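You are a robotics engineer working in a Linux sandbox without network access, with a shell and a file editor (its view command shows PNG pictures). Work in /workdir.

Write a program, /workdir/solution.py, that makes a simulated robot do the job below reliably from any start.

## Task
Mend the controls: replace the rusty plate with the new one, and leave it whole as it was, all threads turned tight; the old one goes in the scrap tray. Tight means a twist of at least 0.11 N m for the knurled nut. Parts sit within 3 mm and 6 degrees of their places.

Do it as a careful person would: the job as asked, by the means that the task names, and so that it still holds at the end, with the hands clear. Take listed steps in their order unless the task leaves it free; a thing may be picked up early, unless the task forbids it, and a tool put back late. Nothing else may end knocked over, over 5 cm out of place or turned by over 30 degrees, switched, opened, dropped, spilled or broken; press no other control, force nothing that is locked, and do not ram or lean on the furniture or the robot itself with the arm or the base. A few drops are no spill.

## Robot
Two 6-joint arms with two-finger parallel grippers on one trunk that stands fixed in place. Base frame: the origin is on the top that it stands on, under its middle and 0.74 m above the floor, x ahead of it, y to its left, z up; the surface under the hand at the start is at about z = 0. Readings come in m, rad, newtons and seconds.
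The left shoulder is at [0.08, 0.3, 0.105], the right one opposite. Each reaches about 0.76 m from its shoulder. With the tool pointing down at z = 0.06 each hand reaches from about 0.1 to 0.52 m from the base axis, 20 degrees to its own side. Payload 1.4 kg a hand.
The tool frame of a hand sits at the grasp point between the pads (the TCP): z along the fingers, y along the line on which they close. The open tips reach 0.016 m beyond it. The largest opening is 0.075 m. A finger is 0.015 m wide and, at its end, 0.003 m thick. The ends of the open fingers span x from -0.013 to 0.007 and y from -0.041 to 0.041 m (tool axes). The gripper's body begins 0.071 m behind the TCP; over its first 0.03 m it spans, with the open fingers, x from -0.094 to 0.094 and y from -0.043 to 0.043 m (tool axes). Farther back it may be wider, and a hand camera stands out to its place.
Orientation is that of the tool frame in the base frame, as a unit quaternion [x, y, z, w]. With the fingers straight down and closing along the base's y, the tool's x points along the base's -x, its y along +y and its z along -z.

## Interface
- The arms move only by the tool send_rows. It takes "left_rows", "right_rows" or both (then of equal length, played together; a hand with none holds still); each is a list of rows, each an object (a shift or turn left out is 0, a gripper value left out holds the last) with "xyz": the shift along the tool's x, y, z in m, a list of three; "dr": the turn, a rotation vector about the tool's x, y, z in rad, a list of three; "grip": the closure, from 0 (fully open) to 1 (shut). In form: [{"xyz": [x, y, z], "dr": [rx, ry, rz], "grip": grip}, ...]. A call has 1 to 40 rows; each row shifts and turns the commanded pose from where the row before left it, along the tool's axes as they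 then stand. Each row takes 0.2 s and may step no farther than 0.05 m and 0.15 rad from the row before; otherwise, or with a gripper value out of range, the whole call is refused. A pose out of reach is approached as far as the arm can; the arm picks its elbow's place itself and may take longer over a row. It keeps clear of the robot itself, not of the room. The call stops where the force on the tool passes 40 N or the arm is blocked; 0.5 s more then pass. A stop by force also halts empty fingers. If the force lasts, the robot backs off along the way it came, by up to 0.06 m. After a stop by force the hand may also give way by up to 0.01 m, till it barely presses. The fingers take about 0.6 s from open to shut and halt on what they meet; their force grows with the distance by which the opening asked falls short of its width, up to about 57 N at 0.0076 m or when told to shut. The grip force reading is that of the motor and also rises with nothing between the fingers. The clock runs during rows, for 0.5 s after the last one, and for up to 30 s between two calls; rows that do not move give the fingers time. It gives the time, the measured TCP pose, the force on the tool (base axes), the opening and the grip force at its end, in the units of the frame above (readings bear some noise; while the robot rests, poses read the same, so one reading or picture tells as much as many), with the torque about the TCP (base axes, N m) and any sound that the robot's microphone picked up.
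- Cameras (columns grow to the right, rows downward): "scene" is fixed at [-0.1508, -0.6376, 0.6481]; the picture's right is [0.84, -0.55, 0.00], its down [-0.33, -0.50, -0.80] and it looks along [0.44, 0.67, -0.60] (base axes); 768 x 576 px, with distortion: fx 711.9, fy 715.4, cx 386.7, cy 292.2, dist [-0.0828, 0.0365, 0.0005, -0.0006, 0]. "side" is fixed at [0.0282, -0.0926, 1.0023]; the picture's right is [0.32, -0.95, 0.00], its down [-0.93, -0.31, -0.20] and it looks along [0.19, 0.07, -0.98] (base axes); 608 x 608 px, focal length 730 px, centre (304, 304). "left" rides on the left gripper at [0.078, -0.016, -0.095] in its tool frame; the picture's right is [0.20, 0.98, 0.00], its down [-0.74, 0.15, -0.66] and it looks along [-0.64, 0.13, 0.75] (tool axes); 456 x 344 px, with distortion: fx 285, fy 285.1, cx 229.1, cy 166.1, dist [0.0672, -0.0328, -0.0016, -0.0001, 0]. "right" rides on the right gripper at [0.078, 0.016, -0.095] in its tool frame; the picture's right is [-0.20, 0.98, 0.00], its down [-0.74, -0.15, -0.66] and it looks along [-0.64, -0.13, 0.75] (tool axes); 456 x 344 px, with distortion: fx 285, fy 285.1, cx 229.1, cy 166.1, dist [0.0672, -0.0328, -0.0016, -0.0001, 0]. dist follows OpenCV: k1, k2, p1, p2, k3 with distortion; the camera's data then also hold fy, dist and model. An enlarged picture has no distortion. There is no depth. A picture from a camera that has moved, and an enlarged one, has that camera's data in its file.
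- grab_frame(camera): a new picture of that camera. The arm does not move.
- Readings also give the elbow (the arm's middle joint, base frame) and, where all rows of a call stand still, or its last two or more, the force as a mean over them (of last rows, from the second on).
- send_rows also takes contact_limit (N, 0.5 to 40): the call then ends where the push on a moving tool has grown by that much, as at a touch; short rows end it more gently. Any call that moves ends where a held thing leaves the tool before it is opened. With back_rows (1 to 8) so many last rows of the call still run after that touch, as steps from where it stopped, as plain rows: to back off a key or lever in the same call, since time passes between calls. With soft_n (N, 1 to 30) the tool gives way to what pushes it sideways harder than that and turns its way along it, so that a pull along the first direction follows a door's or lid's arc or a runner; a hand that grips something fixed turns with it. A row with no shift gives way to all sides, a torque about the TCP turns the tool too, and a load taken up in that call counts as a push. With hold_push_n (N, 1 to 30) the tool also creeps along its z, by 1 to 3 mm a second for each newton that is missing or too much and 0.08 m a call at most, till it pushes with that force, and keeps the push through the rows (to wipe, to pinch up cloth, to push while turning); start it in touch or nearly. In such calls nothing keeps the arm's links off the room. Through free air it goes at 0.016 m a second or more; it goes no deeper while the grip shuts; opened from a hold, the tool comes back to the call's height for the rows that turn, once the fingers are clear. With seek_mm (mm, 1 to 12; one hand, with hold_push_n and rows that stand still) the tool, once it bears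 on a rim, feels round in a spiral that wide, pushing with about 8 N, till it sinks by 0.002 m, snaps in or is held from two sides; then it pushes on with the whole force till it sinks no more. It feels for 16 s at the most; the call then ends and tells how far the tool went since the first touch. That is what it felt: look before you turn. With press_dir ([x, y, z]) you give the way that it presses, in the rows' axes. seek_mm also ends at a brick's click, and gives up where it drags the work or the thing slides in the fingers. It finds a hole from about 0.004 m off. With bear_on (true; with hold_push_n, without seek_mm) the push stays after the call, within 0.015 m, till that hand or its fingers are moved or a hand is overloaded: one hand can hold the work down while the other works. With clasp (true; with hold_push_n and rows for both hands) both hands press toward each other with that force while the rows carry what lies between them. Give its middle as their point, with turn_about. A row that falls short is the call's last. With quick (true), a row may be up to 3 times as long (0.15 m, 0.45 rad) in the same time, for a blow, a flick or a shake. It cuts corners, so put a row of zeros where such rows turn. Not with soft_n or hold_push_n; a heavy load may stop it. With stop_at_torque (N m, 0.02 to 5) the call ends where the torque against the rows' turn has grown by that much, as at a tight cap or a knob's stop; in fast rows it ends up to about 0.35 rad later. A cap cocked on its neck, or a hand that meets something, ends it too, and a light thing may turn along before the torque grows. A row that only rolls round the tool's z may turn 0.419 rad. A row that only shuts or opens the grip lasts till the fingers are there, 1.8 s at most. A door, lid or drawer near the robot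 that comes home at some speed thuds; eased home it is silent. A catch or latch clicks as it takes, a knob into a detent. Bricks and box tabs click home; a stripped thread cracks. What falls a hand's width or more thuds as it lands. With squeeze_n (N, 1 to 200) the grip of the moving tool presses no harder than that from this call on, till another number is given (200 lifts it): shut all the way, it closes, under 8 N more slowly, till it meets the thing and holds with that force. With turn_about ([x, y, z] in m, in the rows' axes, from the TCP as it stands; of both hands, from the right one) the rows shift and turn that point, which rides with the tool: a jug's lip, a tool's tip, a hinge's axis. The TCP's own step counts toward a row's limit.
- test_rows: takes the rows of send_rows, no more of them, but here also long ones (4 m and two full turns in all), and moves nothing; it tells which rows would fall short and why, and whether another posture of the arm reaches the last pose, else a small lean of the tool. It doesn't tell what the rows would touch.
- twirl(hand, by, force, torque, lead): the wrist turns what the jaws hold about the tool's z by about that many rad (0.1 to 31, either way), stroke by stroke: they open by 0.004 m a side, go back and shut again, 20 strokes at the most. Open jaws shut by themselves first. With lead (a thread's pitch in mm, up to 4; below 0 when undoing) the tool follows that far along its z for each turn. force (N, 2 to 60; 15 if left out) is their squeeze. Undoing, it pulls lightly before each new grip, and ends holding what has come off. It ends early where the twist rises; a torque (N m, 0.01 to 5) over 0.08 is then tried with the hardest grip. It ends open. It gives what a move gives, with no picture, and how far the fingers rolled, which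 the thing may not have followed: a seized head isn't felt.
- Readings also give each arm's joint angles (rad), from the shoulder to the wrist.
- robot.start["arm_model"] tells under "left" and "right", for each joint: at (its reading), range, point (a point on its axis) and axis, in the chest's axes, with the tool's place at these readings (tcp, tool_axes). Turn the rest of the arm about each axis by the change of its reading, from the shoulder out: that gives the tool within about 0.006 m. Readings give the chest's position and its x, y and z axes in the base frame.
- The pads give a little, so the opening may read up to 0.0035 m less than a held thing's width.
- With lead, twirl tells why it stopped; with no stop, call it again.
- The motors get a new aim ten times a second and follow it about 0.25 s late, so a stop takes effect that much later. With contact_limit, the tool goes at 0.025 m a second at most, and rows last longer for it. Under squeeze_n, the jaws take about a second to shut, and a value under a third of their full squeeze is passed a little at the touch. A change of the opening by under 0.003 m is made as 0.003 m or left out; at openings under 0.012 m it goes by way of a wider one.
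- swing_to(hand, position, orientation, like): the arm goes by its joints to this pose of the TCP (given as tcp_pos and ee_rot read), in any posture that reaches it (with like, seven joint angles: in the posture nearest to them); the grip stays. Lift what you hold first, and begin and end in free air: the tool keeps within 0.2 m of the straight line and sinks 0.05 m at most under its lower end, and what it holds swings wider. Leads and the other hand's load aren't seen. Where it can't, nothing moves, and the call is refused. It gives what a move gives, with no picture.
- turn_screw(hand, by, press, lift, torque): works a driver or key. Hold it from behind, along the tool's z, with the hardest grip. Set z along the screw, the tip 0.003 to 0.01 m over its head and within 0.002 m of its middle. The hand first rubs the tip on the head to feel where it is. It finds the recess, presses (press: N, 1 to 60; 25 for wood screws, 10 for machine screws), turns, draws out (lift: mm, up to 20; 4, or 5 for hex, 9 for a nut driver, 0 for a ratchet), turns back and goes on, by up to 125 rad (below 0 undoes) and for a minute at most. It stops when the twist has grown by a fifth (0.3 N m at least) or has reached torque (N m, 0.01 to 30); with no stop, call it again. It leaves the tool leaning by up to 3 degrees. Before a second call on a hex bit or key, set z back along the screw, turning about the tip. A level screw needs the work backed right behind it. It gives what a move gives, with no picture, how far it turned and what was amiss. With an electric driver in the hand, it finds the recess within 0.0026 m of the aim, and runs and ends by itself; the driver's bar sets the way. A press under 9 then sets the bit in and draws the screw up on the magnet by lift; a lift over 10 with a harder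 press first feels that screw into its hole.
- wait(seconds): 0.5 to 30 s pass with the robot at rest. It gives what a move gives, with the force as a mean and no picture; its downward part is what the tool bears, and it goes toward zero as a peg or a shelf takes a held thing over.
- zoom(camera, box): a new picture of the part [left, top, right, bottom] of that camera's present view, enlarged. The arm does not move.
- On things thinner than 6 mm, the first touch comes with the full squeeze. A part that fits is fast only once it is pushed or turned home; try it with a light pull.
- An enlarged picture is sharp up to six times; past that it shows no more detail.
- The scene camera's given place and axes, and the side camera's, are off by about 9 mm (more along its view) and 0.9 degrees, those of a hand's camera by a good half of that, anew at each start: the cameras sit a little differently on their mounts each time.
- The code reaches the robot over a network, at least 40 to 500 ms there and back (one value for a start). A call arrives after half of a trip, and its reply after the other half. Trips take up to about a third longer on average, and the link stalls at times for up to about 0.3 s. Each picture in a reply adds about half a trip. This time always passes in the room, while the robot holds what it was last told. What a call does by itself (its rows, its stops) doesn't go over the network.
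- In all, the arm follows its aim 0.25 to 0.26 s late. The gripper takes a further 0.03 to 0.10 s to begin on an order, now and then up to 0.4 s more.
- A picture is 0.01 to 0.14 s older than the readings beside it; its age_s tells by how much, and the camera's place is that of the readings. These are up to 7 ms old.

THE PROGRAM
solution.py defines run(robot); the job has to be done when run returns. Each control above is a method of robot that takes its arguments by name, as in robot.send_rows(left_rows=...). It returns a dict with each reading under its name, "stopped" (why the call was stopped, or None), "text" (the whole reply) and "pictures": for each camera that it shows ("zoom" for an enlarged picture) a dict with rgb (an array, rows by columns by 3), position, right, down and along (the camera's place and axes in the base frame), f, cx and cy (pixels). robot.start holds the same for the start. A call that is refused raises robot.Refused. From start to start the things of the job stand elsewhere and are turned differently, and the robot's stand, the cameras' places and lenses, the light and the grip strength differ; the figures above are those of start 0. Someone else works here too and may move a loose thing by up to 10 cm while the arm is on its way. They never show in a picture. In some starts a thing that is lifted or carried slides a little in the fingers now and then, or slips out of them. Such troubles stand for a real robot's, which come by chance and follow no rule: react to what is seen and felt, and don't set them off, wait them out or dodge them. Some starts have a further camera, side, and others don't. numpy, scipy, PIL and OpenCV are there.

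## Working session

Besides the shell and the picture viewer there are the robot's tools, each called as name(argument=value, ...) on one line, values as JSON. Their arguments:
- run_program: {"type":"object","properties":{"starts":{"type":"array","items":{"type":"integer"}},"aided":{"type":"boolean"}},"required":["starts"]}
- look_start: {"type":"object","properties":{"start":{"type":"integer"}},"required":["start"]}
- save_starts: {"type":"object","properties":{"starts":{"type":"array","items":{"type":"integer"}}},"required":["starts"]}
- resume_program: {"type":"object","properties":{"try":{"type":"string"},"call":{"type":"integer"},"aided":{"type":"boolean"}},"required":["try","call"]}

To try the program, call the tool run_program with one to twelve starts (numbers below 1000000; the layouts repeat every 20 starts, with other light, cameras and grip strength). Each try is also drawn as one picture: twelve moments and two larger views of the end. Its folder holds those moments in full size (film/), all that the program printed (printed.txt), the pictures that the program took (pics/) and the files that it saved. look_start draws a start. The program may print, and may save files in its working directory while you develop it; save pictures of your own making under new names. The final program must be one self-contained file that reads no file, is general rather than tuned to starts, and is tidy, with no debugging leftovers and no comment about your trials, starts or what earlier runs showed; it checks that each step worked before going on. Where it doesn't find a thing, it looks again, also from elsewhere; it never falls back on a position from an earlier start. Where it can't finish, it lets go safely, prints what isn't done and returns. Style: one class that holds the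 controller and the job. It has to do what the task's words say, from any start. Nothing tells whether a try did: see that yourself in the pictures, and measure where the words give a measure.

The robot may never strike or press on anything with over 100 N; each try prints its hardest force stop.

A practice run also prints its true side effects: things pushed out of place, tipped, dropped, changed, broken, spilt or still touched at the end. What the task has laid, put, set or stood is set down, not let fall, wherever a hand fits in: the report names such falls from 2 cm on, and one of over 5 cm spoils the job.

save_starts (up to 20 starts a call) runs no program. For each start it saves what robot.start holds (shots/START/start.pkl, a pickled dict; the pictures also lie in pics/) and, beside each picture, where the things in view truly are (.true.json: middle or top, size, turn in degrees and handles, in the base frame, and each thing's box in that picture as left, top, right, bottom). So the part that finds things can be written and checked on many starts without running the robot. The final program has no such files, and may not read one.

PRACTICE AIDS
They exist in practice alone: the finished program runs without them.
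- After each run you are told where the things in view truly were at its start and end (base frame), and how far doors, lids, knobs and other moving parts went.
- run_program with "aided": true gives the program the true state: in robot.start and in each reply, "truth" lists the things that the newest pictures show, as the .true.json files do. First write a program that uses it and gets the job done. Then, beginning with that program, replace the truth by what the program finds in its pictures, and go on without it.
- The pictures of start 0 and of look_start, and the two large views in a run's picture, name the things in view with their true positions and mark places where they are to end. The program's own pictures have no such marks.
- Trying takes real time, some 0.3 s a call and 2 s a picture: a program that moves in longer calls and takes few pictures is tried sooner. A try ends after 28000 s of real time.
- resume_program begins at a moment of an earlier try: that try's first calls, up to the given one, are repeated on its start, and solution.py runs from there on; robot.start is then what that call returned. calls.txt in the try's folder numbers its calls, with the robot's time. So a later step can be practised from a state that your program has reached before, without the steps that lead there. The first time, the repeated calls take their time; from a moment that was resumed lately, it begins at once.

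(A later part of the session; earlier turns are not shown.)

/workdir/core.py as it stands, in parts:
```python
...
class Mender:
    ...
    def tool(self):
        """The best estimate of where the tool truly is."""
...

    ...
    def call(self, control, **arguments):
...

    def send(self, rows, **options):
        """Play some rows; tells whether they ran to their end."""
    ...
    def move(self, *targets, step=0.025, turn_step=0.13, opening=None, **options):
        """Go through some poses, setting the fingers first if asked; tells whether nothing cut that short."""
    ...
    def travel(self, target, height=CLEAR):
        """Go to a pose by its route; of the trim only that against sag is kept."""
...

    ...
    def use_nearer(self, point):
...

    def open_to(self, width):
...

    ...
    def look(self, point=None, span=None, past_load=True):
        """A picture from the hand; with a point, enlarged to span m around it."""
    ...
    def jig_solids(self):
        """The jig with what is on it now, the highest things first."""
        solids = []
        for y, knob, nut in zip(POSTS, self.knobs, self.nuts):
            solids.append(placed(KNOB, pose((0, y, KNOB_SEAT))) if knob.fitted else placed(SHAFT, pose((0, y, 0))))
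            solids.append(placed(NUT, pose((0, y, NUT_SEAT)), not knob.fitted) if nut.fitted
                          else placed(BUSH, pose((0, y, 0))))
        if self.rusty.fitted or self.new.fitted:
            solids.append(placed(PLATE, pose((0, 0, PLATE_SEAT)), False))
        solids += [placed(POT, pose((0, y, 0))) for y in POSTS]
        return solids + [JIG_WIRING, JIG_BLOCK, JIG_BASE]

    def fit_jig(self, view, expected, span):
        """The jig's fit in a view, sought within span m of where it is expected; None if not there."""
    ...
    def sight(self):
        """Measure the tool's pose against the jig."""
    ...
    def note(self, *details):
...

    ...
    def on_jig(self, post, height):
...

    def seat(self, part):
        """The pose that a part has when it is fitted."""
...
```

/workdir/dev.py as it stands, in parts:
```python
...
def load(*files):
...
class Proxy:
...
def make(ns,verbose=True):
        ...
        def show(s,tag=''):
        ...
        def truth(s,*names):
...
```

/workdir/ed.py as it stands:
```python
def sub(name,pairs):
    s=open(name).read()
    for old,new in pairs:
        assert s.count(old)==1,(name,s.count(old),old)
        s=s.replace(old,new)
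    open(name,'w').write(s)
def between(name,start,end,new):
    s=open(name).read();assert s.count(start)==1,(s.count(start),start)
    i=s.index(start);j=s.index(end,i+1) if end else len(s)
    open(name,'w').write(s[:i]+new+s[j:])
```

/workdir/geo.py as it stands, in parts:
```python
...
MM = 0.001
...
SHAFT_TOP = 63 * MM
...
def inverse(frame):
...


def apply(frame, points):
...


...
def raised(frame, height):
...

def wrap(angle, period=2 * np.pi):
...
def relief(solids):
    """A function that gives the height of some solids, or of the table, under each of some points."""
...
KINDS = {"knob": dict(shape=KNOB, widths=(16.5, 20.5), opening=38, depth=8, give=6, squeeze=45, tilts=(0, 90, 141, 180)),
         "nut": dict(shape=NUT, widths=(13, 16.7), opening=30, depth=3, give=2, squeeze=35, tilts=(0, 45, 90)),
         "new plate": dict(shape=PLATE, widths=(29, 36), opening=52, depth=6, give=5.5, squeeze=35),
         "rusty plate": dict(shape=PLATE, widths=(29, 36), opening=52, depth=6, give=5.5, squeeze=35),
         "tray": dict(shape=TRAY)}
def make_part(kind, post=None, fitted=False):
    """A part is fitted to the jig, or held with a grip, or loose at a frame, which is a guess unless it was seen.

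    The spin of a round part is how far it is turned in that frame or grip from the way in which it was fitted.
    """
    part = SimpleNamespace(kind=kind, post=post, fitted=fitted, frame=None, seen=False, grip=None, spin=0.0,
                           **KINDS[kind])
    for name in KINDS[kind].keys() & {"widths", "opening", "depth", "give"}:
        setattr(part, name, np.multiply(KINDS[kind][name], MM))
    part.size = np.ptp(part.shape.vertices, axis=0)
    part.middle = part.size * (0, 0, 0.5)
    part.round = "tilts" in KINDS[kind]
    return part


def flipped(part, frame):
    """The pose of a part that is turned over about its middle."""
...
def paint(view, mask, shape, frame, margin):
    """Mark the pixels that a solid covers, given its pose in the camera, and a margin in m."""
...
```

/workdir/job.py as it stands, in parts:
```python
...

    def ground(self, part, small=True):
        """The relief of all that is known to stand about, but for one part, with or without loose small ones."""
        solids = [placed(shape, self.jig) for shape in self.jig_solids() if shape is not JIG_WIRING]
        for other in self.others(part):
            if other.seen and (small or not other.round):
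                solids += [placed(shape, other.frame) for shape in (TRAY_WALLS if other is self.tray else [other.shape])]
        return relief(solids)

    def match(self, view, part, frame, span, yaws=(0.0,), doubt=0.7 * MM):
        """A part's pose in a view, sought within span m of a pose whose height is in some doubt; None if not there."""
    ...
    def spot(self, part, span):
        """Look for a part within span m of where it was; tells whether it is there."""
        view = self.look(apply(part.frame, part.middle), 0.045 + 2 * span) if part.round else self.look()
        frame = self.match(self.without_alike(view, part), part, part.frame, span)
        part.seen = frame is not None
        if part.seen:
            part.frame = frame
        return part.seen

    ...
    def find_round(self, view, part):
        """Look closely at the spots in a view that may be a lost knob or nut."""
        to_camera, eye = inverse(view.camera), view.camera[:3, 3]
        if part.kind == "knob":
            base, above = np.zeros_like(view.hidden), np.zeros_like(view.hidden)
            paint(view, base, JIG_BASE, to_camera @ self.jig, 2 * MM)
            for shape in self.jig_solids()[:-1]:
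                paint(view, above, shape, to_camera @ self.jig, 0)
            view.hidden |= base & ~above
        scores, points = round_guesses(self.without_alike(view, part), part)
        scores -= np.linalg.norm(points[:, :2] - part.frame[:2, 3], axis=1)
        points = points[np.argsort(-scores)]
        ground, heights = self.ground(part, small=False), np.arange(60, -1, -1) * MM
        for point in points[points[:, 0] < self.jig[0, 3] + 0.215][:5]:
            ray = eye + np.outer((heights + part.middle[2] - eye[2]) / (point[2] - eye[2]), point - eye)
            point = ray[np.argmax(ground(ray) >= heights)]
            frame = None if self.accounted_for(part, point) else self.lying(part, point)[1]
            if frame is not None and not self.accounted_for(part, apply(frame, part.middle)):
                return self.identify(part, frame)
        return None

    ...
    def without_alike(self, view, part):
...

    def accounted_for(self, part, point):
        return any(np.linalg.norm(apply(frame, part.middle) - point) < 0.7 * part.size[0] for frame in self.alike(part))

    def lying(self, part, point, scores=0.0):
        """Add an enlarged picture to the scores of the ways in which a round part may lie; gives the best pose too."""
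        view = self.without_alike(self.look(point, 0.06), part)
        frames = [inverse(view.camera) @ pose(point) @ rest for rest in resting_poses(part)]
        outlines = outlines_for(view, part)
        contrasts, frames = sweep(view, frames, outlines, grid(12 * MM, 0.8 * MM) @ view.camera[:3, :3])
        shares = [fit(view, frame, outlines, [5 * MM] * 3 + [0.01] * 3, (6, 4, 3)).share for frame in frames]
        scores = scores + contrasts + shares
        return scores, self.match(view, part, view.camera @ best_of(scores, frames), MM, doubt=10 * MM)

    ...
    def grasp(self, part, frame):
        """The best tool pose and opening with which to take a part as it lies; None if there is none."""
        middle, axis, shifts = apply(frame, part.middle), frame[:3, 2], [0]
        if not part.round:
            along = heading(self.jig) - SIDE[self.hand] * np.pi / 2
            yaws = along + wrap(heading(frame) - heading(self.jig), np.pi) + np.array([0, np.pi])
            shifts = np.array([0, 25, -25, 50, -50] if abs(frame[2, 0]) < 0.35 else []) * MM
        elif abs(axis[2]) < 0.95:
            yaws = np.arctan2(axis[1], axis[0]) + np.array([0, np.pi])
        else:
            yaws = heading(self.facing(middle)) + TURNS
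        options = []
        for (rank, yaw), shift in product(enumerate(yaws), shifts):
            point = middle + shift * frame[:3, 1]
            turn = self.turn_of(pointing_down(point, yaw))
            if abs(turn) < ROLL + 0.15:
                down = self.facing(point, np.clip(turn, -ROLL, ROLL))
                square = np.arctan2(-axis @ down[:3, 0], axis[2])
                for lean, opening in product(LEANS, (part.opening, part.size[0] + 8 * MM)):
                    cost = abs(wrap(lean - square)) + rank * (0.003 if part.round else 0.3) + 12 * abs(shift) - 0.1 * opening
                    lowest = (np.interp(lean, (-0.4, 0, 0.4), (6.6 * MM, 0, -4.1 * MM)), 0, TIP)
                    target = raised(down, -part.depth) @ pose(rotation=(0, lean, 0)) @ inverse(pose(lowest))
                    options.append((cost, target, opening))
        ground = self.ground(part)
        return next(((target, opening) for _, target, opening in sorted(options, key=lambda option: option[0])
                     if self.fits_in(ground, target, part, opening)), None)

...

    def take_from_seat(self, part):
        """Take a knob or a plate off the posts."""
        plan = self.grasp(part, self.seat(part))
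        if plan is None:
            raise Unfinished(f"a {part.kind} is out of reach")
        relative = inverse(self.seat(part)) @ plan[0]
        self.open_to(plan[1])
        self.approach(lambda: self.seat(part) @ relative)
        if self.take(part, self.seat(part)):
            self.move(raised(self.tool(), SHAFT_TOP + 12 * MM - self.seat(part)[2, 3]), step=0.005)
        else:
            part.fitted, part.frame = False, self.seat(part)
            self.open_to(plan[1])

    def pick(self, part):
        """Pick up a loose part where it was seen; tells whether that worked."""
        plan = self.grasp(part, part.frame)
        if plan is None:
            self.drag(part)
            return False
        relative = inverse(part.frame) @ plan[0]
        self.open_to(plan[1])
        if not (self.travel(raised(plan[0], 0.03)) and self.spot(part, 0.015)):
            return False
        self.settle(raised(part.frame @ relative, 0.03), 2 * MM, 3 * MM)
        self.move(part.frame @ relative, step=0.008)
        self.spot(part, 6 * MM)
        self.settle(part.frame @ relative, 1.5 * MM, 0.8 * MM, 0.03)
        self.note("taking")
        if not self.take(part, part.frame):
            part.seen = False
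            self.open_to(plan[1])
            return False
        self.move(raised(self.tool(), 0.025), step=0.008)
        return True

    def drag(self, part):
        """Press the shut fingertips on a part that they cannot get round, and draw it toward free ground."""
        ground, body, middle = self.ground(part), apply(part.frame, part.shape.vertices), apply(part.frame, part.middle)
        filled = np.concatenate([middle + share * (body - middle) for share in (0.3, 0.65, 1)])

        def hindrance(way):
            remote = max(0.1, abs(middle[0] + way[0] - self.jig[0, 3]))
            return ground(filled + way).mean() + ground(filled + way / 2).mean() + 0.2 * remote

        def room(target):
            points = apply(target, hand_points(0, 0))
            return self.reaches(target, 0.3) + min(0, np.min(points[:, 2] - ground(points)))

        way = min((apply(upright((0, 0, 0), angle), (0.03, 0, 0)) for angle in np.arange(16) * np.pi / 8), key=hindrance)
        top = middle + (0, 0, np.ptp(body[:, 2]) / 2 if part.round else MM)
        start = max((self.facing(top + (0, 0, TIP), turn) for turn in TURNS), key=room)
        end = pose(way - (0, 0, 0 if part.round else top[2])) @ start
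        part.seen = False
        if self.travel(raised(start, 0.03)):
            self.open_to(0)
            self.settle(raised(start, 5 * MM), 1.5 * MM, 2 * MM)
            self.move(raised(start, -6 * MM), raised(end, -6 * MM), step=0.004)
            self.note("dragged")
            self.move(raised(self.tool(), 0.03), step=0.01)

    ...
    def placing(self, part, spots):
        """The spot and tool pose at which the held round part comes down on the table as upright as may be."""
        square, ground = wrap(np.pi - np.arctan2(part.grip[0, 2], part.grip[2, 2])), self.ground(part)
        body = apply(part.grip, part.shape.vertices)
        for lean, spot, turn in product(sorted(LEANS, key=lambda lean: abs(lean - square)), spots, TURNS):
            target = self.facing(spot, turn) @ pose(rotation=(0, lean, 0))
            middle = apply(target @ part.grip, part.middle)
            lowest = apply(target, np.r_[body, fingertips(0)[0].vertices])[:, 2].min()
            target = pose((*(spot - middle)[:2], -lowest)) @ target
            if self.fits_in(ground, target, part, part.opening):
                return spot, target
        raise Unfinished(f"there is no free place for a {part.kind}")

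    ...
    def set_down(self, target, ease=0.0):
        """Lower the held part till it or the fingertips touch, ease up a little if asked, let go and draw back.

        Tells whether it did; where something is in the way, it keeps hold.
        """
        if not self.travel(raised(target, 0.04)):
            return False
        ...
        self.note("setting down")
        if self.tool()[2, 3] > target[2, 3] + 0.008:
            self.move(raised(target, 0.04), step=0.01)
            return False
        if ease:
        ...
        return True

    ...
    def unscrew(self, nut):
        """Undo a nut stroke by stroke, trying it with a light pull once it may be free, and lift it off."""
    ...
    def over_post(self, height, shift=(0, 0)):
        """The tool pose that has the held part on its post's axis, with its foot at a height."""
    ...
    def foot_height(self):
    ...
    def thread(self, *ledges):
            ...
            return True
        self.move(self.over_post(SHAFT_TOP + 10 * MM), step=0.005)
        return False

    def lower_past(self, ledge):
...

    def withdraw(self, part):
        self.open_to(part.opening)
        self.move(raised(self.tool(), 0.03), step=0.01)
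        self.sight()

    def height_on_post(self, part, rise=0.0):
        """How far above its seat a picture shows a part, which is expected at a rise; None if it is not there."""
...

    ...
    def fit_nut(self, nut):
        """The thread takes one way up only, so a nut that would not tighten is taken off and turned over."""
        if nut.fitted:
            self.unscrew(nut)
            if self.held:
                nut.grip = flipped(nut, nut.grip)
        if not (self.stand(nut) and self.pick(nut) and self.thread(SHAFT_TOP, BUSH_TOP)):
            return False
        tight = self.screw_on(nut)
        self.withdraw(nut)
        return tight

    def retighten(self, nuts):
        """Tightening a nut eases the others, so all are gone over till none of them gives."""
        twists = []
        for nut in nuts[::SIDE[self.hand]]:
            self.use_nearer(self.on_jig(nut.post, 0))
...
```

```bash
cd /workdir && python3 key.py 033 13 20 82 . | head -40; grep -h -A3 "took" runs/033_start30/log.txt | head -30; sed -n 40,50p runs/033_start13/calls.txt | cut -c1-200; cat runs/033_start13/printed.txt | head
```

```text
[30] took L t 28 tcp [-0.9 48. 67.4] lean [-0.5 0. ] yaw -40.3 F [0.5, -0.5, -0.9] w 17.8 41.4
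[32] fit held share 0.80 n 79 at [-1.41 48.96 69.25]
[35] INJECTED knob L t 32 tcp [36.9 47.2 94.8] lean [-0.5 0. ] yaw -36.3 F [-2.4, 0.5, -1.3] w 26.8 0.1
[36] TROUBLE slipped L t 34 tcp [37.5 47.4 95. ] lean [-0.6 0.1] yaw -36.2 F [-0.5, 0.2, -0.1] w 0.0 15.8
[36] AGAIN take_off 0 L t 34 tcp [37.5 47.4 95. ] lean [-0.6 0.1] yaw -36.2 F [-0.5, 0.2, -0.1] w 0.0 15.8
[41] fit knob share 0.82 n 106 at [-1.19 49.3 55.35]
[43] fit knob share 0.90 n 117 at [ 0.32 48.86 54.85]
[45] fit knob share 0.70 n 92 at [-1.18 48.29 54.85]
[45] FOUND after 9 calls knob [-1. 48. 64.] tilt 0 yaw -0 | true ([0.0, 48.0, 63.0], 0, -90.0)
[50] fit knob share 0.80 n 84 at [-1.53 47.82 54.87]
[53] fit knob share 0.72 n 101 at [-1.9 47.94 54.51]
[56] taking L t 55 tcp [-2.8 47.7 71.5] lean [-0.1 0. ] yaw -40.6 F [-2.3, 1.2, -2.1] w 36.9 0.1
[57] took L t 56 tcp [-2.1 47.9 71.9] lean [0. 0.1] yaw -40.5 F [-0.5, 0.5, -0.2] w 17.9 40.6
[58] AGAIN take_off 1 L t 58 tcp [-1.5 47.5 93.7] lean [-0.4 0.3] yaw -40.4 F [-0.4, 1.0, -1.0] w 17.9 41.3
[59] fit held share 0.81 n 81 at [-1.32 47.2 76.19]
[62] bare: shown 1.00 odd 0.000 light 0.11 L t 60 tcp [78.9 48.7 95.5] lean [-0.1 0.2] yaw -32.1 F [-7.8, 1.8, -1.7] w 17.9 40.9
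[65] setting down L t 65 tcp [79.6 50.3 18.2] lean [-0.1 0. ] yaw -76.4 F [0.0, 0.4, 1.2] w 17.9 40.9
[68] fit knob share 0.88 n 94 at [79.41 49.56 0.76]
[69] STEP take_off knob1 L t 67
NEWLY [('dome knob', [0.363, 0.13, 0.009], -125.0, 0), ('control leaflet', [0.561, 0.048, 0.133], -75.0, 0)]
[79] took L t 76 tcp [ 0.1 0.1 69.2] lean [0.3 0.3] yaw -47.3 F [0.5, 0.9, -0.4] w 17.8 41.5
[81] INJECTED knob L t 79 tcp [-0.7 0.2 83. ] lean [-0.1 0.6] yaw -47.6 F [0.3, 0.6, -1.2] w 26.8 0.1
[82] send_rows says: heard: snap
[82] TROUBLE slipped L t 80 tcp [ 0. -0.5 88.2] lean [0.2 0.5] yaw -47.6 F [0.2, 0.2, 0.4] w 0.0 0.0
[82] AGAIN take_off 0 L t 80 tcp [ 0. -0.5 88.2] lean [0.2 0.5] yaw -47.6 F [0.2, 0.2, 0.4] w 0.0 0.0
[29] took L t 26 tcp [-0.1 47.2 68.5] lean [-0.1 -0.1] yaw -33.5 F [3.8, -2.1, 3.4] Tz -0.03 w 17.9 40.6
   [30] send_rows says: heard: pop
   [31] fit held share 0.93 n 79 sigma [0.33 0.19 0.44] at [-1.8  48.66 71.4 ]
[34] bare: shown 1.00 odd 0.000 light 0.14 L t 29 tcp [75.8 47.7 95.9] lean [-0.2 -0.2] yaw -24.9 F [-4.6, 1.0, -2.1] Tz 0.0 w 17.9 40.4
--
[53] took L t 46 tcp [-0.   0.6 69.4] lean [0.1 0.3] yaw -43.4 F [-0.7, -0.4, 1.3] Tz -0.02 w 17.9 40.3
   [54] send_rows says: heard: pop
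   [55] fit held share 0.89 n 78 sigma [0.32 0.2  0.44] at [-1.65  1.46 73.55]
[58] bare: shown 1.00 odd 0.000 light -0.07 L t 50 tcp [75.6  0.9 95.2] lean [-0.1  0.2] yaw -33.3 F [-6.0, 3.0, -2.9] Tz 0.02 w 17.9 40.6
--
[75] took L t 65 tcp [ -0.1 -47.3  68.5] lean [-0.3  0.2] yaw -50.8 F [0.4, 0.7, 0.2] Tz 0.02 w 17.9 39.9
   [76] send_rows says: heard: pop
   [77] fit held share 0.98 n 83 sigma [0.27 0.21 0.36] at [ -1.   -45.88  73.17]
[80] bare: shown 1.00 odd 0.000 light 0.10 L t 68 tcp [ 75.8 -47.6  95.2] lean [ 0.1 -0. ] yaw -40.6 F [-5.6, 4.7, -2.9] Tz 0.02 w 17.9 40.4
--
[198] took L t 302 tcp [-1.   1.2 63.1] lean [-0.   0.2] yaw -44.1 F [2.9, -2.5, 2.6] Tz 0.05 w 14.8 35.4
[199] AGAIN take_off 1 L t 304 tcp [-1.9  2.4 82.7] lean [-0.4  0.6] yaw -44.3 F [-0.4, 0.5, -0.7] Tz 0.03 w 14.8 35.0
   [200] fit held share 1.00 n 63 sigma [0.94 0.31 1.09] at [-1.37  1.81 68.92]
[203] bare: shown 1.00 odd 0.000 light -0.07 L t 305 tcp [-75.8  -1.1  96.2] lean [ 0.4 -0.5] yaw -60.8 F [2.0, -1.6, 1.9] Tz -0.02 w 14.8 34.7
--
[284] took R t 448 tcp [ 1.1  1.1 52.6] lean [0.2 9.2] yaw 90.0 F [-1.7, -3.2, 0.3] Tz -0.03 w 33.3 31.6
   [287] fit tray share 1.00 n 59 sigma [ 4.3  24.08 18.88] at [ -35.76 -276.47   -0.17]
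   [288] fit held share 0.61 n 112 sigma [0.1  0.25 0.26] at [ -31.67 -271.35   87.99]
[293] setting down R t 458 tcp [ -35.4 -281.1   21.1] lean [-0.7 11.6] yaw 87.2 F [0.2, 2.8, 5.3] Tz -0.01 w 33.0 35.1
--
[322] took L t 490 tcp [ 42.3 188.6  30.5] lean [-0.4  0.9] yaw -104.3 F [0.0, -0.1, -0.3] Tz -0.01 w 33.3 31.7
   [324] fit held share 0.92 n 165 sigma [0.07 0.18 0.28] at [ 45.07 214.14  41.18]
[326] INJECTED new plate L t 495 tcp [10.4 24.4 96.4] lean [-1.2  0.1] yaw -93.2 F [-0.5, 1.7, -1.0] Tz 0.0 w 42.3 0.0
[327] TROUBLE slipped L t 497 tcp [10.4 24.4 96.4] lean [-1.2  0.1] yaw -93.4 F [-1.2, 1.5, -0.8] Tz -0.02 w 0.0 0.1
--
40 36.8 s grab_frame
41 37.0 s zoom
42 39.9 s send_rows
43 40.0 s zoom
44 44.3 s send_rows
45 44.4 s zoom
46 45.4 s test_rows
47 45.6 s test_rows
48 47.9 s send_rows
49 49.9 s send_rows
50 50.0 s zoom
FAILED 946
ENDED t 1309.0 real 1516 cpu 111
```

```bash
cd /workdir && cat shots/0/pics/*scene*.true.json 2>/dev/null | head -c 3000; ls shots/0 shots/0/pics; sed -n 76,84p runs/033_start13/calls.txt | cut -c1-400;  sed -n 100,106p runs/033_start13/calls.txt | cut -c1-400
```

```text
{"time_s": 0.0, "things": [{"name": "new plate", "centre": [0.272, 0.197, 0.02], "size": [0.16, 0.034, 0.002], "yaw": -127.0, "tilt": 0, "foot_top_z": [0.019, 0.021], "box": [296, 228, 329, 285]}, {"name": "knurled nut", "centre": [0.232, 0.028, 0.047], "size": [0.016, 0.016, 0.006], "yaw": -90.0, "tilt": 0, "foot_top_z": [0.044, 0.05], "box": [340, 304, 351, 310]}, {"name": "dome knob", "centre": [0.232, 0.028, 0.062], "size": [0.019, 0.019, 0.019], "yaw": -90.0, "tilt": 0, "foot_top_z": [0.052, 0.071], "box": [338, 288, 352, 306]}, {"name": "knurled nut", "centre": [0.232, -0.02, 0.047], "size": [0.016, 0.016, 0.006], "yaw": -90.0, "tilt": 0, "foot_top_z": [0.044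, 0.05], "box": [358, 323, 370, 329]}, {"name": "dome knob", "centre": [0.232, -0.02, 0.062], "size": [0.019, 0.019, 0.019], "yaw": -90.0, "tilt": 0, "foot_top_z": [0.052, 0.071], "box": [356, 306, 371, 324]}, {"name": "knurled nut", "centre": [0.232, -0.068, 0.047], "size": [0.016, 0.016, 0.006], "yaw": -90.0, "tilt": 0, "foot_top_z": [0.044, 0.05], "box": [377, 342, 390, 349]}, {"name": "dome knob", "centre": [0.232, -0.068, 0.062], "size": [0.019, 0.019, 0.019], "yaw": -90.0, "tilt": 0, "foot_top_z": [0.052, 0.071], "box": [376, 325, 391, 345]}, {"name": "rusty plate", "centre": [0.232, -0.02, 0.043], "size": [0.16, 0.034, 0.002], "yaw": -90.0, "tilt": 0, "foot_top_z": [0.042, 0.044], "box": [328, 294, 404, 362]}, {"name": "scrap tray", "top": [0.274, -0.266, 0.004], "size": [0.204, 0.094], "yaw": -75.0}, {"name": "scrap tray", "centre": [0.274, -0.266, 0.014], "size": [0.21, 0.1, 0.028], "yaw": -75.0, "tilt": 0, "foot_top_z": [0.0, 0.028], "box": [443, 379, 609, 526]}, {"name": "control parts board", "centre": [0.233, 0.225, 0.01], "size": [0.18, 0.15, 0.019], "yaw": -127.0, "tilt": 0, "foot_top_z": [0.0, 0.019], "box": [225, 229, 336, 300]}, {"name": "control leaflet", "centre": [0.535, -0.07, 0.133], "size": [0.42, 0.193, 0.265], "yaw": -85.0, "tilt": 0, "foot_top_z": [0.0, 0.265], "box": [413, 76, 726, 400]}, {"name": "yellow patch lead", "centre": [0.353, -0.566, 0.003], "corners": [[0.337, -0.516, 0.002], [0.333, -0.627, 0.006], [0.373, -0.627, 0.006], [0.367, -0.518, 0.002]], "top_z": 0.006, "box": [717, 568, 768, 588]}, {"name": "control jig", "centre": [0.232, -0.02, 0.032], "size": [0.2, 0.09, 0.063], "yaw": -90.0, "tilt": 0, "foot_top_z": [0.0, 0.063], "box": [301, 295, 408, 405]}]}shots/0:
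pics
start.pkl

shots/0/pics:
000_left.json
000_left.png
000_left.true.json
000_right.json
000_right.png
000_right.true.json
000_scene.json
000_scene.png
000_scene.true.json
000_side.json
000_side.png
000_side.true.json
76 72.8 s grab_frame
77 73.7 s send_rows
78 74.5 s send_rows
79 75.9 s send_rows
80 77.8 s send_rows
81 78.9 s wait
82 80.3 s send_rows
83 81.1 s send_rows
84 82.3 s send_rows
100 99.6 s send_rows
101 100.4 s send_rows
102 101.8 s send_rows
103 103.0 s send_rows
104 103.1 s zoom
105 103.3 s test_rows
106 104.9 s send_rows
```

```bash
cd /workdir && ls runs | sed 's/_start.*//' | sort | uniq -c | awk '{printf "%s:%s ",$2,$1}'; echo; for f in runs/0[12]*_start*/log.txt runs/030_start*/log.txt; do if ! grep -q INJECTED $f; then grep -H -E "held thing left|TROUBLE" $f | grep -v says | sed 's/runs\///; s/\/log.txt//; s/ lean.*//' | cut -c1-150 | head -4; fi; done 2>/dev/null | head -70
```

```text
002:1 003:1 004:4 005:1 006:1 007:1 008:1 009:1 010:1 011:1 012:1 013:1 014:1 015:1 016:1 017:1 018:1 019:1 020:1 021:1 022:2 023:12 024:2 025:1 026:12 027:4 028:1 029:1 030:12 031:1 032:2 033:12 
026_start5:   [147] STOPPED send_rows: stopped in row 11 (right hand): the held thing left the tool; the commanded pose is now the measured one
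030_start20:[409] stopped in row 14 (right hand): the held thing left the tool; the commanded pose is now the measured one R t 812 tcp [11.  -8.9 60. 
030_start22:[247] stopped in row 9 (right hand): the held thing left the tool; the commanded pose is now the measured one R t 508 tcp [   9.1 -188.3  
030_start22:[247] TROUBLE slipped R t 508 tcp [   9.1 -188.3  100.9]
030_start29:[245] TROUBLE slipped R t 442 tcp [ 0.6  0.3 79.8]
```

```bash
cd /workdir && ls runs/023_start0 runs/026_start5 | head -30; for r in 023 026; do for f in runs/${r}_start*/; do echo $f $(cat $f/printed.txt | grep -c .) $(grep -h -E "held thing left|slipped" $f/printed.txt $f/log.txt 2>/dev/null | grep -v says | head -3 | cut -c1-100| tr '\n' ';'); done; done; python3 key.py 030 20 400 420 . | cut -c1-200
```

```text
runs/026_start5:
calls.txt
film
film.png
lk
log.txt
ov
pics
printed.txt
solution.py
runs/023_start10/ 210
runs/023_start11/ 345
runs/023_start12/ 358
runs/023_start13/ 331
runs/023_start14/ 340
runs/023_start2/ 350 [454] STOPPED send_rows: stopped in row 9 (left hand): the held thing left the tool; the commande; [467] STOPPED send_rows: stopped in row 10 (left hand): the held thing left the tool; the command; [478] STOPPED send_rows: stopped in row 8 (left hand): the held thing left the tool; the commande;
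runs/023_start3/ 160 [238] STOPPED send_rows: stopped in row 5 (right hand): the held thing left the tool; the command;
runs/023_start4/ 250
runs/023_start6/ 330
runs/023_start7/ 328
runs/023_start8/ 323 [431] STOPPED send_rows: stopped in row 11 (left hand): the held thing left the tool; the command;
runs/023_start9/ 333
runs/026_start0/ 8
runs/026_start11/ 8
runs/026_start13/ 8
runs/026_start15/ 9
runs/026_start16/ 9
runs/026_start17/ 9
runs/026_start18/ 7
runs/026_start2/ 9
runs/026_start5/ 9 [147] STOPPED send_rows: stopped in row 11 (right hand): the held thing left the tool; the comman;
runs/026_start6/ 9
runs/026_start7/ 8
runs/026_start9/ 8
[400] rolled R t 780 tcp [ 1.4 0.2 59.8] lean [0.1 0.2] yaw -48.6 F [3.5, 4.1, 1.8] w 14.8 37.8
[401] settled R t 784 tcp [ 0.2 0.2 60.4] lean [-0.3 -0.5] yaw 167.9 F [0.0, 1.0, 1.0] w 25.8 0.4
[402] rolled R t 788 tcp [ 0.9 0.2 60.1] lean [ 0.3 -0. ] yaw -48.2 F [3.0, 3.9, 1.4] w 15.0 37.2
[403] settled R t 791 tcp [-0.3 0.6 60.5] lean [-0.1 -0.3] yaw 168.1 F [2.5, 3.5, 0.3] w 25.8 0.1
[404] rolled R t 795 tcp [-0.1 0.5 59.8] lean [ 0.1 -0.4] yaw -48.5 F [-2.0, -2.9, 0.1] w 14.6 37.2
[405] settled R t 799 tcp [ 0. 1. 60.2] lean [-0.1 -0.4] yaw 167.8 F [-1.1, -3.2, -1.2] w 25.7 0.1
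[406] rolled R t 803 tcp [-0.6 1.5 60. ] lean [0.2 0.4] yaw -47.5 F [1.5, 2.0, 1.0] w 14.8 35.9
[408] settled R t 807 tcp [-0.3 -0.3 60.3] lean [-0.1 -0. ] yaw 168.8 F [1.4, 2.0, 0.5] w 25.8 0.1
[409] stopped in row 14 (right hand): the held thing left the tool; the commanded pose is now the measured one R t 812 tcp [11. -8.9 60. ] lean [ 2.7 -1.8] yaw -44.3 F [0
[409] rolled R t 812 tcp [11. -8.9 60. ] lean [ 2.7 -1.8] yaw -44.3 F [0.4, 0.2, -0.5] w 0.0 43.8
[410] settled R t 815 tcp [ 0.8 1.1 60.7] lean [0. 0.3] yaw 87.9 F [3.5, 6.1, 1.6] w 26.0 0.1
[413] tightened [0.22 0.33 0.16] R t 820 tcp [-0.2 -0.3 60.5] lean [ 0.2 -0.2] yaw 32.8 F [2.6, 2.8, 0.3] w 14.5 57.0
[414] settled R t 822 tcp [ 0.4 -0.9 60.2] lean [-0.3 -0.3] yaw 87.7 F [0.3, 2.1, 2.7] w 25.3 0.0
[417] tightened [0.27 0.33 0.16] R t 826 tcp [ 0.5 0. 60.6] lean [ 0.3 -0.1] yaw 32.6 F [1.1, 1.1, 0.9] w 14.5 56.9
[420] STEP fit_nut nut2 R t 829ls: cannot access 'runs/023_start0': No such file or directory
```

```bash
cd /workdir && ls runs/033_start13/ck* | head -8; cat > solution.py <<'E'
import sys; sys.path.insert(0,'/workdir')
import dev, numpy as np
ns=dev.load('geo.py','core.py','job.py')
globals().update({k:v for k,v in ns.items() if not k.startswith('__')})
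def run(robot):
    m=dev.make(ns)(robot,'033_start13/ck_take_off_1_103.pkl')
    m.show('begin')
    for i in range(2):
        m.call('wait',seconds=1); m.show('wait')
    base=m.aim['left'].copy()
    for i in range(6):
        m.send([{'xyz':[0,0,-0.004]}]); m.show('up %d'%i)
        robot.grab_frame(camera='left')
        m.look(); m.truth('jig','knob')
        if m.tool()[2,3]>0.09: break
E
```

```text
runs/033_start13/ck__946.pkl
runs/033_start13/ck_fit_knob_0_769.pkl
runs/033_start13/ck_fit_knob_knob0_764.pkl
runs/033_start13/ck_fit_nut_0_583.pkl
runs/033_start13/ck_fit_nut_nut0_514.pkl
runs/033_start13/ck_fit_nut_nut1_571.pkl
runs/033_start13/ck_fit_nut_nut2_656.pkl
runs/033_start13/ck_fit_plate_new_1_479.pkl
```

resume_program(try="033_start13", call=103, aided=true)

```text
start 13: the program ran to its end; ended at 111 s after 14 calls; force stops 0; side effects: cp knob1 is still touched; picture: runs/034_start13/film.png
truly, at the start (base frame, m): new plate middle [0.306, 0.331, 0.02], turned -82.0 degrees; knurled nut middle [0.282, 0.128, 0.047], turned -90.0 degrees; dome knob middle [0.282, 0.128, 0.062], turned -90.0 degrees; knurled nut middle [0.282, 0.08, 0.047], turned -90.0 degrees; dome knob middle [0.282, 0.08, 0.062], turned -90.0 degrees; knurled nut middle [0.282, 0.032, 0.047], turned -90.0 degrees; dome knob middle [0.282, 0.032, 0.062], turned -90.0 degrees; rusty plate middle [0.282, 0.08, 0.043], turned -90.0 degrees; scrap tray top [0.267, -0.17, 0.004], turned -115.0 degrees; control parts board middle [0.259, 0.325, 0.01], turned -82.0 degrees; yellow patch lead middle [0.403, -0.466, 0.003]; scrap tray middle [0.267, -0.17, 0.014], turned -115.0 degrees; blue patch lead middle [0.321, -0.466, 0.003]; red patch lead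 middle [0.239, -0.467, 0.003]; control jig middle [0.282, 0.08, 0.032], turned -90.0 degrees; yellow plug middle [0.383, -0.55, 0.006], turned 96.0 degrees
truly, at the end (base frame, m): new plate middle [0.306, 0.331, 0.02], turned -82.0 degrees; knurled nut middle [0.286, 0.124, 0.047], turned -90.0 degrees; dome knob middle [0.363, 0.13, 0.009], turned -125.0 degrees; knurled nut middle [0.286, 0.076, 0.047], turned -90.0 degrees; dome knob middle [0.283, 0.079, 0.104], turned -91.0 degrees; knurled nut middle [0.286, 0.028, 0.047], turned -90.0 degrees; dome knob middle [0.286, 0.028, 0.062], turned -90.0 degrees; rusty plate middle [0.286, 0.076, 0.043], turned -90.0 degrees; scrap tray top [0.267, -0.17, 0.004], turned -115.0 degrees; control jig middle [0.286, 0.076, 0.032], turned -90.0 degrees; red patch lead middle [0.239, -0.467, 0.003]; blue patch lead middle [0.321, -0.466, 0.003]; red plug middle [0.259, -0.55, 0.006], turned 86.0 degrees; red plug middle [0.219, -0.55, 0.006], turned 90.0 degrees; blue plug middle [0.301, -0.55, 0.006], turned 125.0 degrees; yellow patch lead middle [0.403, -0.466, 0.003]
resumed 103.0 103.0
[103] begin L t 103 tcp [-0.5  2.9 71.8] lean [-0.6  0.9] yaw -46.9 F [-6.2, 6.0, -15.1] Tz 0.06 w 17.9 40.9
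[104] wait L t 105 tcp [-0.6  3.  71.7] lean [-0.7  0.9] yaw -46.8 F [-4.9, 5.0, -15.4] Tz 0.03 w 17.9 41.4
[105] wait L t 106 tcp [-0.9  2.6 71.8] lean [-0.8  0.9] yaw -46.9 F [-4.6, 4.6, -15.5] Tz -0.01 w 17.9 40.8
[106] up 0 L t 107 tcp [ 0.5  1.9 72. ] lean [-0.8  0.9] yaw -46.8 F [-4.6, 4.3, -18.9] Tz 0.02 w 17.9 41.0
   truth [('dome kn', [0.363, 0.13, 0.009], -125.0, 0), ('dome kn', [0.283, 0.079, 0.062], -90.0, 0), ('dome kn', [0.283, 0.031, 0.062], -90.0, 0), ('control', [0.283, 0.079, 0.032], -90.0, 0)]
[108] up 1 L t 108 tcp [ 0.1  1.  72.2] lean [-1.2  1.3] yaw -46.9 F [-6.0, 7.4, -19.1] Tz 0.0 w 17.9 41.6
   truth [('dome kn', [0.363, 0.13, 0.009], -125.0, 0), ('dome kn', [0.283, 0.079, 0.062], -90.0, 0), ('dome kn', [0.283, 0.031, 0.062], -90.0, 0), ('control', [0.283, 0.079, 0.032], -90.0, 0)]
[110] up 2 L t 109 tcp [ 2.5 -0.5 74.4] lean [-0.8  0.9] yaw -46.8 F [-2.8, 2.6, -20.4] Tz 0.03 w 17.9 41.9
   truth [('dome kn', [0.363, 0.13, 0.009], -125.0, 0), ('dome kn', [0.285, 0.077, 0.064], -91.0, 0), ('dome kn', [0.285, 0.029, 0.064], -90.0, 0), ('control', [0.286, 0.077, 0.034], -90.0, 0)]
   [112] send_rows says: heard: pop
[112] up 3 L t 110 tcp [  1.2   0.8 112.1] lean [ 1.  -0.9] yaw -46.8 F [-1.3, 1.0, -0.3] Tz -0.01 w 17.9 40.9
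   truth [('dome kn', [0.363, 0.13, 0.009], -125.0, 0), ('dome kn', [0.283, 0.079, 0.104], -91.0, 3), ('dome kn', [0.286, 0.028, 0.062], -90.0, 0), ('control', [0.286, 0.076, 0.032], -90.0, 0)]
```

```bash
cd /workdir && python3 - <<'E'
import re,glob,numpy as np,collections
S=collections.defaultdict(list)
for f in glob.glob('runs/03[03]_start*/log.txt')+glob.glob('runs/026_start*/log.txt'):
    for l in open(f):
        m=re.match(r'\[(\d+)\] (\w+)(.*?) [LR] t \d+ tcp \[(.*?)\].*F \[(.*?)\].* w (\S+)',l)
        if not m: continue
        F=[float(x) for x in m[5].split(',')];p=[float(x) for x in m[4].split()]
        tag=m[2]+(m[3] if 'pop' in m[3] else '')
        S[tag].append((F[2],p[2],f[5:17],m[1],float(m[6])))
for k,v in S.items():
    a=np.array([x[0] for x in v]);print(k,len(a),np.percentile(a,[0,1,5,50,95,100]).round(1))
print([x for x in S['bare'] if x[0]<-4][:30])
print([x for x in S['AGAIN'] if x[0]<-4])
a=np.array([x[:2] for x in S['pulled']]);print(np.histogram(a[:,1],np.arange(60,82,2)));print([ (lo,np.percentile(a[(a[:,1]>lo)&(a[:,1]<lo+2),0],[0,50,100]).round(1)) for lo in range(62,78,2) if ((a[:,1]>lo)&(a[:,1]<lo+2)).any()])
print(sorted(S['heard: pop'] if 'heard: pop' in S else S.get('heard',[]))[:5])
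E
```

```text
STEP 284 [-4.3 -3.9 -3.2 -1.6  0.6  2.7]
took 319 [-1.9 -1.1 -0.6  0.6  3.2 36.1]
bare 324 [-19.5 -17.9 -13.5  -1.7   2.1   2.7]
setting 227 [-1.2 -0.7  0.   2.1 19.5 30.2]
INJECTED 52 [-1.8 -1.7 -1.5 -0.1  1.4  1.9]
TROUBLE 42 [-4.  -3.5 -1.2 -0.2  0.8  1.4]
AGAIN 151 [-18.  -16.4  -2.8  -0.3   2.3  32.9]
taking 181 [-2.7 -2.3 -1.1  0.9  4.9 37.5]
FAILED 10 [-3.4 -3.3 -2.7  1.6 19.  32.9]
heard: pop 36 [-3.3 -3.3 -3.3 -1.6 -0.8 -0.6]
settled 1840 [-3.9 -2.2 -1.5  0.7  2.3  6.4]
rolled 1606 [-3.5 -1.5 -0.6  1.2  3.5  5.3]
pulled 137 [-4.1 -3.7 -2.9 -1.3 -0.2  1.5]
down 235 [-4.5 -1.2 -0.3  1.6  5.6  9.5]
circled 100 [-2.8 -2.8 -1.3  1.4  5.2  7.6]
plate 19 [-0.1 -0.1  0.1  2.3  4.3  4.7]
height 61 [-3.7 -3.5 -3.2 -1.9  0.   1.6]
started 50 [-1.1 -0.2  0.9  3.6  5.1  5.5]
tightened 234 [-5.1 -1.4 -0.7  1.   2.9 12.3]
stopped 3 [-1.5 -1.5 -1.4 -0.5  0.   0.1]
heard 30 [10.3 10.4 10.6 12.4 14.3 15.3]
pushed 42 [ 9.3  9.5 10.  12.4 16.9 17.7]
dragged 12 [-0.3 -0.3 -0.1  5.  17.  29.8]
[(-4.3, 99.1, '033_start1/l', '150', 17.5), (-18.0, 72.3, '033_start4/l', '531', 14.6), (-19.5, 70.7, '033_start4/l', '534', 14.4), (-16.3, 71.1, '033_start4/l', '537', 14.4), (-16.5, 71.5, '033_start4/l', '540', 14.4), (-4.2, 96.4, '033_start7/l', '862', 17.9), (-12.5, 80.7, '033_start12/', '376', 14.5), (-11.5, 80.2, '033_start12/', '379', 14.5), (-13.2, 82.3, '033_start12/', '382', 14.5), (-12.9, 68.4, '033_start25/', '677', 14.6), (-16.8, 67.6, '033_start25/', '680', 14.6), (-12.1, 70.4, '033_start25/', '683', 14.6), (-14.4, 74.0, '033_start13/', '107', 17.9), (-14.8, 72.8, '033_start13/', '110', 17.9), (-17.4, 73.5, '033_start13/', '113', 17.9), (-13.5, 74.0, '033_start13/', '116', 17.9), (-12.8, 73.5, '033_start13/', '119', 18.0), (-13.2, 72.7, '033_start13/', '122', 18.0),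 (-9.3, 75.2, '033_start13/', '125', 17.9), (-8.2, 74.0, '033_start13/', '128', 17.9), (-16.4, 73.9, '033_start13/', '131', 17.9), (-17.3, 73.6, '033_start13/', '134', 18.0), (-12.8, 73.8, '033_start13/', '137', 18.0), (-10.2, 73.9, '033_start13/', '140', 17.9), (-17.5, 75.6, '033_start13/', '143', 17.9), (-19.5, 75.9, '033_start13/', '146', 17.8), (-14.6, 76.4, '033_start13/', '149', 17.8), (-13.1, 76.8, '033_start13/', '152', 17.8), (-18.0, 77.7, '033_start13/', '155', 17.8), (-14.5, 77.7, '033_start13/', '158', 17.8)]
[(-18.0, 68.7, '033_start4/l', '527', 14.6), (-15.5, 76.0, '033_start12/', '372', 14.5), (-9.2, 70.7, '033_start25/', '626', 14.6), (-17.2, 64.5, '033_start25/', '648', 14.6), (-12.6, 66.6, '033_start25/', '673', 14.6), (-15.1, 71.8, '033_start13/', '103', 17.9)]
(array([ 0,  0,  0,  0,  0,  1, 30, 64,  6,  0]), array([60, 62, 64, 66, 68, 70, 72, 74, 76, 78, 80]))
[(70, array([-0.5, -0.5, -0.5])), (72, array([-3.9, -1.2,  0.3])), (74, array([-3.2, -1.3,  1.2])), (76, array([-2.4, -1.4, -1.1]))]
[(-3.3, 83.0, '030_start26/', '70', 17.8), (-3.3, 85.5, '030_start22/', '30', 17.7), (-3.3, 88.2, '030_start30/', '72', 17.9), (-3.2, 87.2, '030_start31/', '29', 17.8), (-3.2, 92.4, '030_start29/', '32', 17.6)]
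```

```bash
cd /workdir && cat > e3.py <<'E'
from ed import *
sub('job.py',[
('''    def ground(self, part, small=True):
        """The relief of all that is known to stand about, but for one part, with or without loose small ones."""
''','''    def surroundings(self, part, small=True):
        """All that is known to stand about, but for one part, with or without loose small ones."""
'''),
('''        return relief(solids)

''','''        return solids

'''),
('''        view = self.look(apply(part.frame, part.middle), 0.045 + 2 * span) if part.round else self.look()
        frame = self.match(self.without_alike(view, part), part, part.frame, span)
''','''        view = self.close_up(part, apply(part.frame, part.middle), 0.045 + 2 * span) if part.round else self.look()
        frame = self.match(view, part, part.frame, span)
'''),
('''        ground, heights = self.ground(part, small=False), np.arange(60, -1, -1) * MM
''','''        ground, heights = relief(self.surroundings(part, small=False)), np.arange(60, -1, -1) * MM
'''),
('''    def accounted_for(self''','''    def close_up(self, part, point, span):
        """An enlarged view of a round part at a point, in which what stands in front of it is marked as hidden."""
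        view = self.without_alike(self.look(point, span), part)
        for shape in self.surroundings(part, small=False):
            faces = ConvexHull(shape.vertices).equations
            between = faces[np.argmax(faces @ (*point, 1))]
            if between @ (*point, 1) > 4 * MM and between @ view.camera[:, 3] < 0:
                paint(view, view.hidden, shape, inverse(view.camera), 1.5 * MM)
        return view

    def accounted_for(self'''),
('''        view = self.without_alike(self.look(point, 0.06), part)
''','''        view = self.close_up(part, point, 0.06)
'''),
('''        ground = self.ground(part)
''','''        ground = relief(self.surroundings(part))
'''),
('''        ground, body, middle = self.ground(part), apply(part.frame, part.shape.vertices), apply(part.frame, part.middle)
''','''        ground = relief(self.surroundings(part))
        body, middle = apply(part.frame, part.shape.vertices), apply(part.frame, part.middle)
'''),
('''        square, ground = wrap(np.pi - np.arctan2(part.grip[0, 2], part.grip[2, 2])), self.ground(part)
        body = apply(part.grip, part.shape.vertices)
''','''        square = wrap(np.pi - np.arctan2(part.grip[0, 2], part.grip[2, 2]))
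        ground, body = relief(self.surroundings(part)), apply(part.grip, part.shape.vertices)
'''),
('''    def take_from_seat(self, part):''','''    def lift(self, height):
        """Raise the held part; tells whether it came. One that stays fast on its post is left there as fitted."""
        part, start = self.held, self.tool()
        self.trim[self.hand][2] = max(self.trim[self.hand][2], 0)
        for more in (0, 10 * MM, 20 * MM) if part.kind == "knob" else (0,):
            target = raised(start, height + more)
            self.move(target, step=0.005)
            self.note("lifted")
            if self.state[self.hand + "_contact_force"][2] > -6.5 or self.tool()[2, 3] > target[2, 3] - 8 * MM:
                return True
        self.move(start, step=0.005)
        part.fitted = True
        self.withdraw(part)
        return False

    def withdraw(self, part):
        self.open_to(part.opening)
        self.move(raised(self.tool(), 0.03), step=0.01)
        self.sight()

    def take_from_seat(self, part):'''),
('''            self.move(raised(self.tool(), SHAFT_TOP + 12 * MM - self.seat(part)[2, 3]), step=0.005)
''','''            self.lift(SHAFT_TOP + 12 * MM - self.seat(part)[2, 3])
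'''),
('''        """Pick up a loose part where it was seen; tells whether that worked."""''',
'''        """Pick up a loose part where it was seen; tells whether that worked.

        If it does not show from over its place, it is sought anew; if it hides so again, it is tried for all the same.
        """'''),
('''        if not (self.travel(raised(plan[0], 0.03)) and self.spot(part, 0.015)):
            return False
''','''        if not self.travel(raised(plan[0], 0.03)):
            return False
        part.missed = not self.spot(part, 0.015) and not part.missed
        if part.missed:
            return False
'''),
('''        self.move(raised(self.tool(), 0.025), step=0.008)
        return True
''','''        return self.lift(0.025)
'''),
('''        if self.tool()[2, 3] > target[2, 3] + 0.008:
''','''        if self.tool()[2, 3] > target[2, 3] + 0.018:
'''),
('''        self.move(self.over_post(SHAFT_TOP + 10 * MM), step=0.005)
        return False
''','''        self.lift(SHAFT_TOP + 12 * MM - self.foot_height())
        return False
'''),
('''    def withdraw(self, part):
        self.open_to(part.opening)
        self.move(raised(self.tool(), 0.03), step=0.01)
        self.sight()

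    def height_on_post''','''    def height_on_post'''),
('''        if nut.fitted:
            self.unscrew(nut)
            if self.held:
                nut.grip = flipped(nut, nut.grip)
        if not''','''        if nut.fitted:
            self.use_nearer(self.on_jig(nut.post, 0))
            self.unscrew(nut)
        if not'''),
('''        self.withdraw(nut)
        return tight
''','''        self.withdraw(nut)
        if not tight:
            self.unscrew(nut)
            if self.held:
                nut.grip = flipped(nut, nut.grip)
        return tight
'''),
])
sub('geo.py',[('''fitted=fitted, frame=None, seen=False, grip=None, spin=0.0,
                           **KINDS[kind])''','''fitted=fitted, frame=None, seen=False, missed=False,
                           grip=None, spin=0.0, **KINDS[kind])''')])
E
python3 e3.py; grep -n "self.ground\|def stand" -A0 job.py; sed -n '/def stand/,/return False/p' job.py; python3 key.py 033 9 | head -60
```

```text
380:    def stand(self, part):
    def stand(self, part):
        """Work toward having a loose knob or nut upright on the table, where its post's hand can take it squarely.

        One that lies otherwise is taken with the tool leaning one way and set down with it leaning the other.
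        """
        if self.held:
            self.park()
        if not part.seen:
            self.search(part)
        self.use_nearer(self.on_jig(part.post, 0))
        plan = self.grasp(part, part.frame)
        if plan and tilt(part.frame) < 0.1 and abs(part.frame[2, 3]) < 5 * MM and tilt(plan[0]) > np.pi - 0.03:
            return True
        if plan is None or tilt(part.frame) > 0.3:
            self.use_nearer(part.frame[:3, 3])
        self.pick(part)
        return False
[13] STEP take_off knob0 L t 16
[41] STEP take_off knob1 L t 45
[62] STEP take_off knob2 L t 68
[92] STEP take_off nut2 R t 105
[138] STEP take_off nut1 R t 217
[185] STEP take_off nut0 L t 337
[233] STEP scrap rust1 L t 452
[238] FOUND after 4 calls tray [ -23. -295. 14.] tilt 0 yaw 2 | true ([-29.0, -293.0, 14.0], 0, -88.0)
[253] INJECTED rusty plate R t 482 tcp [ -26.1 -282.9 40.6]
[254] AGAIN scrap 0 R t 485 tcp [ -27.1 -283.4 40. ]
[260] FOUND after 6 calls tray [ -26. -296. 14.] tilt 0 yaw 2 | true ([-29.0, -293.0, 14.0], 0, -88.0)
[262] FOUND after 2 calls rusty plate [ -28. -284. 6.] tilt 2 yaw 1 | true ([-29.0, -283.0, 5.0], 0, -89.0)
[262] STEP fit_plate new 1 R t 498
[267] FOUND after 4 calls new plate [ 47. 265. 19.] tilt 6 yaw 167 | true ([53.0, 263.0, 20.0], 0, -103.0)
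[283] INJECTED new plate L t 527 tcp [-1.1 1. 76.5]
[284] AGAIN fit_plate 0 L t 529 tcp [ 0.3 0.4 78.5]
[285] STOPPED send_rows: stopped in row 1 (left hand): the held thing left the tool; the commanded pose is now the measured one
[285] send_rows says: stopped in row 1 (left hand): the held thing left the tool; the commanded pose is now the measured one
[288] FOUND after 4 calls new plate [-0. 0. 50.] tilt 18 yaw -0 | true ([-1.0, 0.0, 49.0], 32, -90.0)
[298] AGAIN fit_plate 1 L t 552 tcp [ 0.3 -4.5 62.2]
[299] STOPPED send_rows: stopped in row 1 (left hand): the held thing left the tool; the commanded pose is now the measured one
[299] send_rows says: stopped in row 1 (left hand): the held thing left the tool; the commanded pose is now the measured one
[316] FOUND after 18 calls new plate [ 98. 117. 67.] tilt 33 yaw 173 | true ([-3.0, 1.0, 58.0], 71, -91.0)
[321] dragged L t 600 tcp [ 86.7 138.2 15.5] lean [ 0.4 -0.2] yaw -23.9 F [4.1, -2.3, 4.9] w 0.0 45.7
[322] AGAIN fit_plate 2 L t 602 tcp [ 86.1 137.3 41.2]
[350] FOUND after 28 calls new plate [ 86. 162. 71.] tilt 30 yaw 173 | true ([-3.0, 1.0, 58.0], 71, -91.0)
[355] dragged L t 667 tcp [ 84.9 189.2 15.3] lean [ 0.3 -0.3] yaw -17.9 F [1.7, -2.3, 5.0] w 0.0 46.0
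[356] AGAIN fit_plate 3 L t 668 tcp [ 82.8 189.6 41.6]
[372] FOUND after 16 calls new plate [102. 124. 69.] tilt 34 yaw 172 | true ([-3.0, 1.0, 58.0], 71, -91.0)
[377] dragged L t 712 tcp [ 90.6 148.1 15.1] lean [ 0.5 -0.5] yaw -22.9 F [5.6, -2.8, 5.7] w 0.0 46.2
[378] AGAIN fit_plate 4 L t 714 tcp [ 89.8 150.4 39. ]
[406] FOUND after 28 calls new plate [111. 162. 54.] tilt 37 yaw 173 | true ([-3.0, 1.0, 58.0], 71, -91.0)
[411] dragged L t 778 tcp [ 92.8 178. 15.3] lean [ 0.6 -0.7] yaw -16.2 F [3.4, -2.2, 6.3] w 0.0 18.9
[412] AGAIN fit_plate 5 L t 779 tcp [ 91.4 179.3 37.7]
Stopped: a new plate was not found. Not done: put the new plate on; screw the nuts on; make sure that all nuts are tight; push the knobs on.
FAILED 480
[480] FAILED L t 900 tcp [-35.4 259.4 130.3] lean [0.3 0.1] yaw -76.9 F [1.6, -2.2, 0.6] w 74.9 0.1
```

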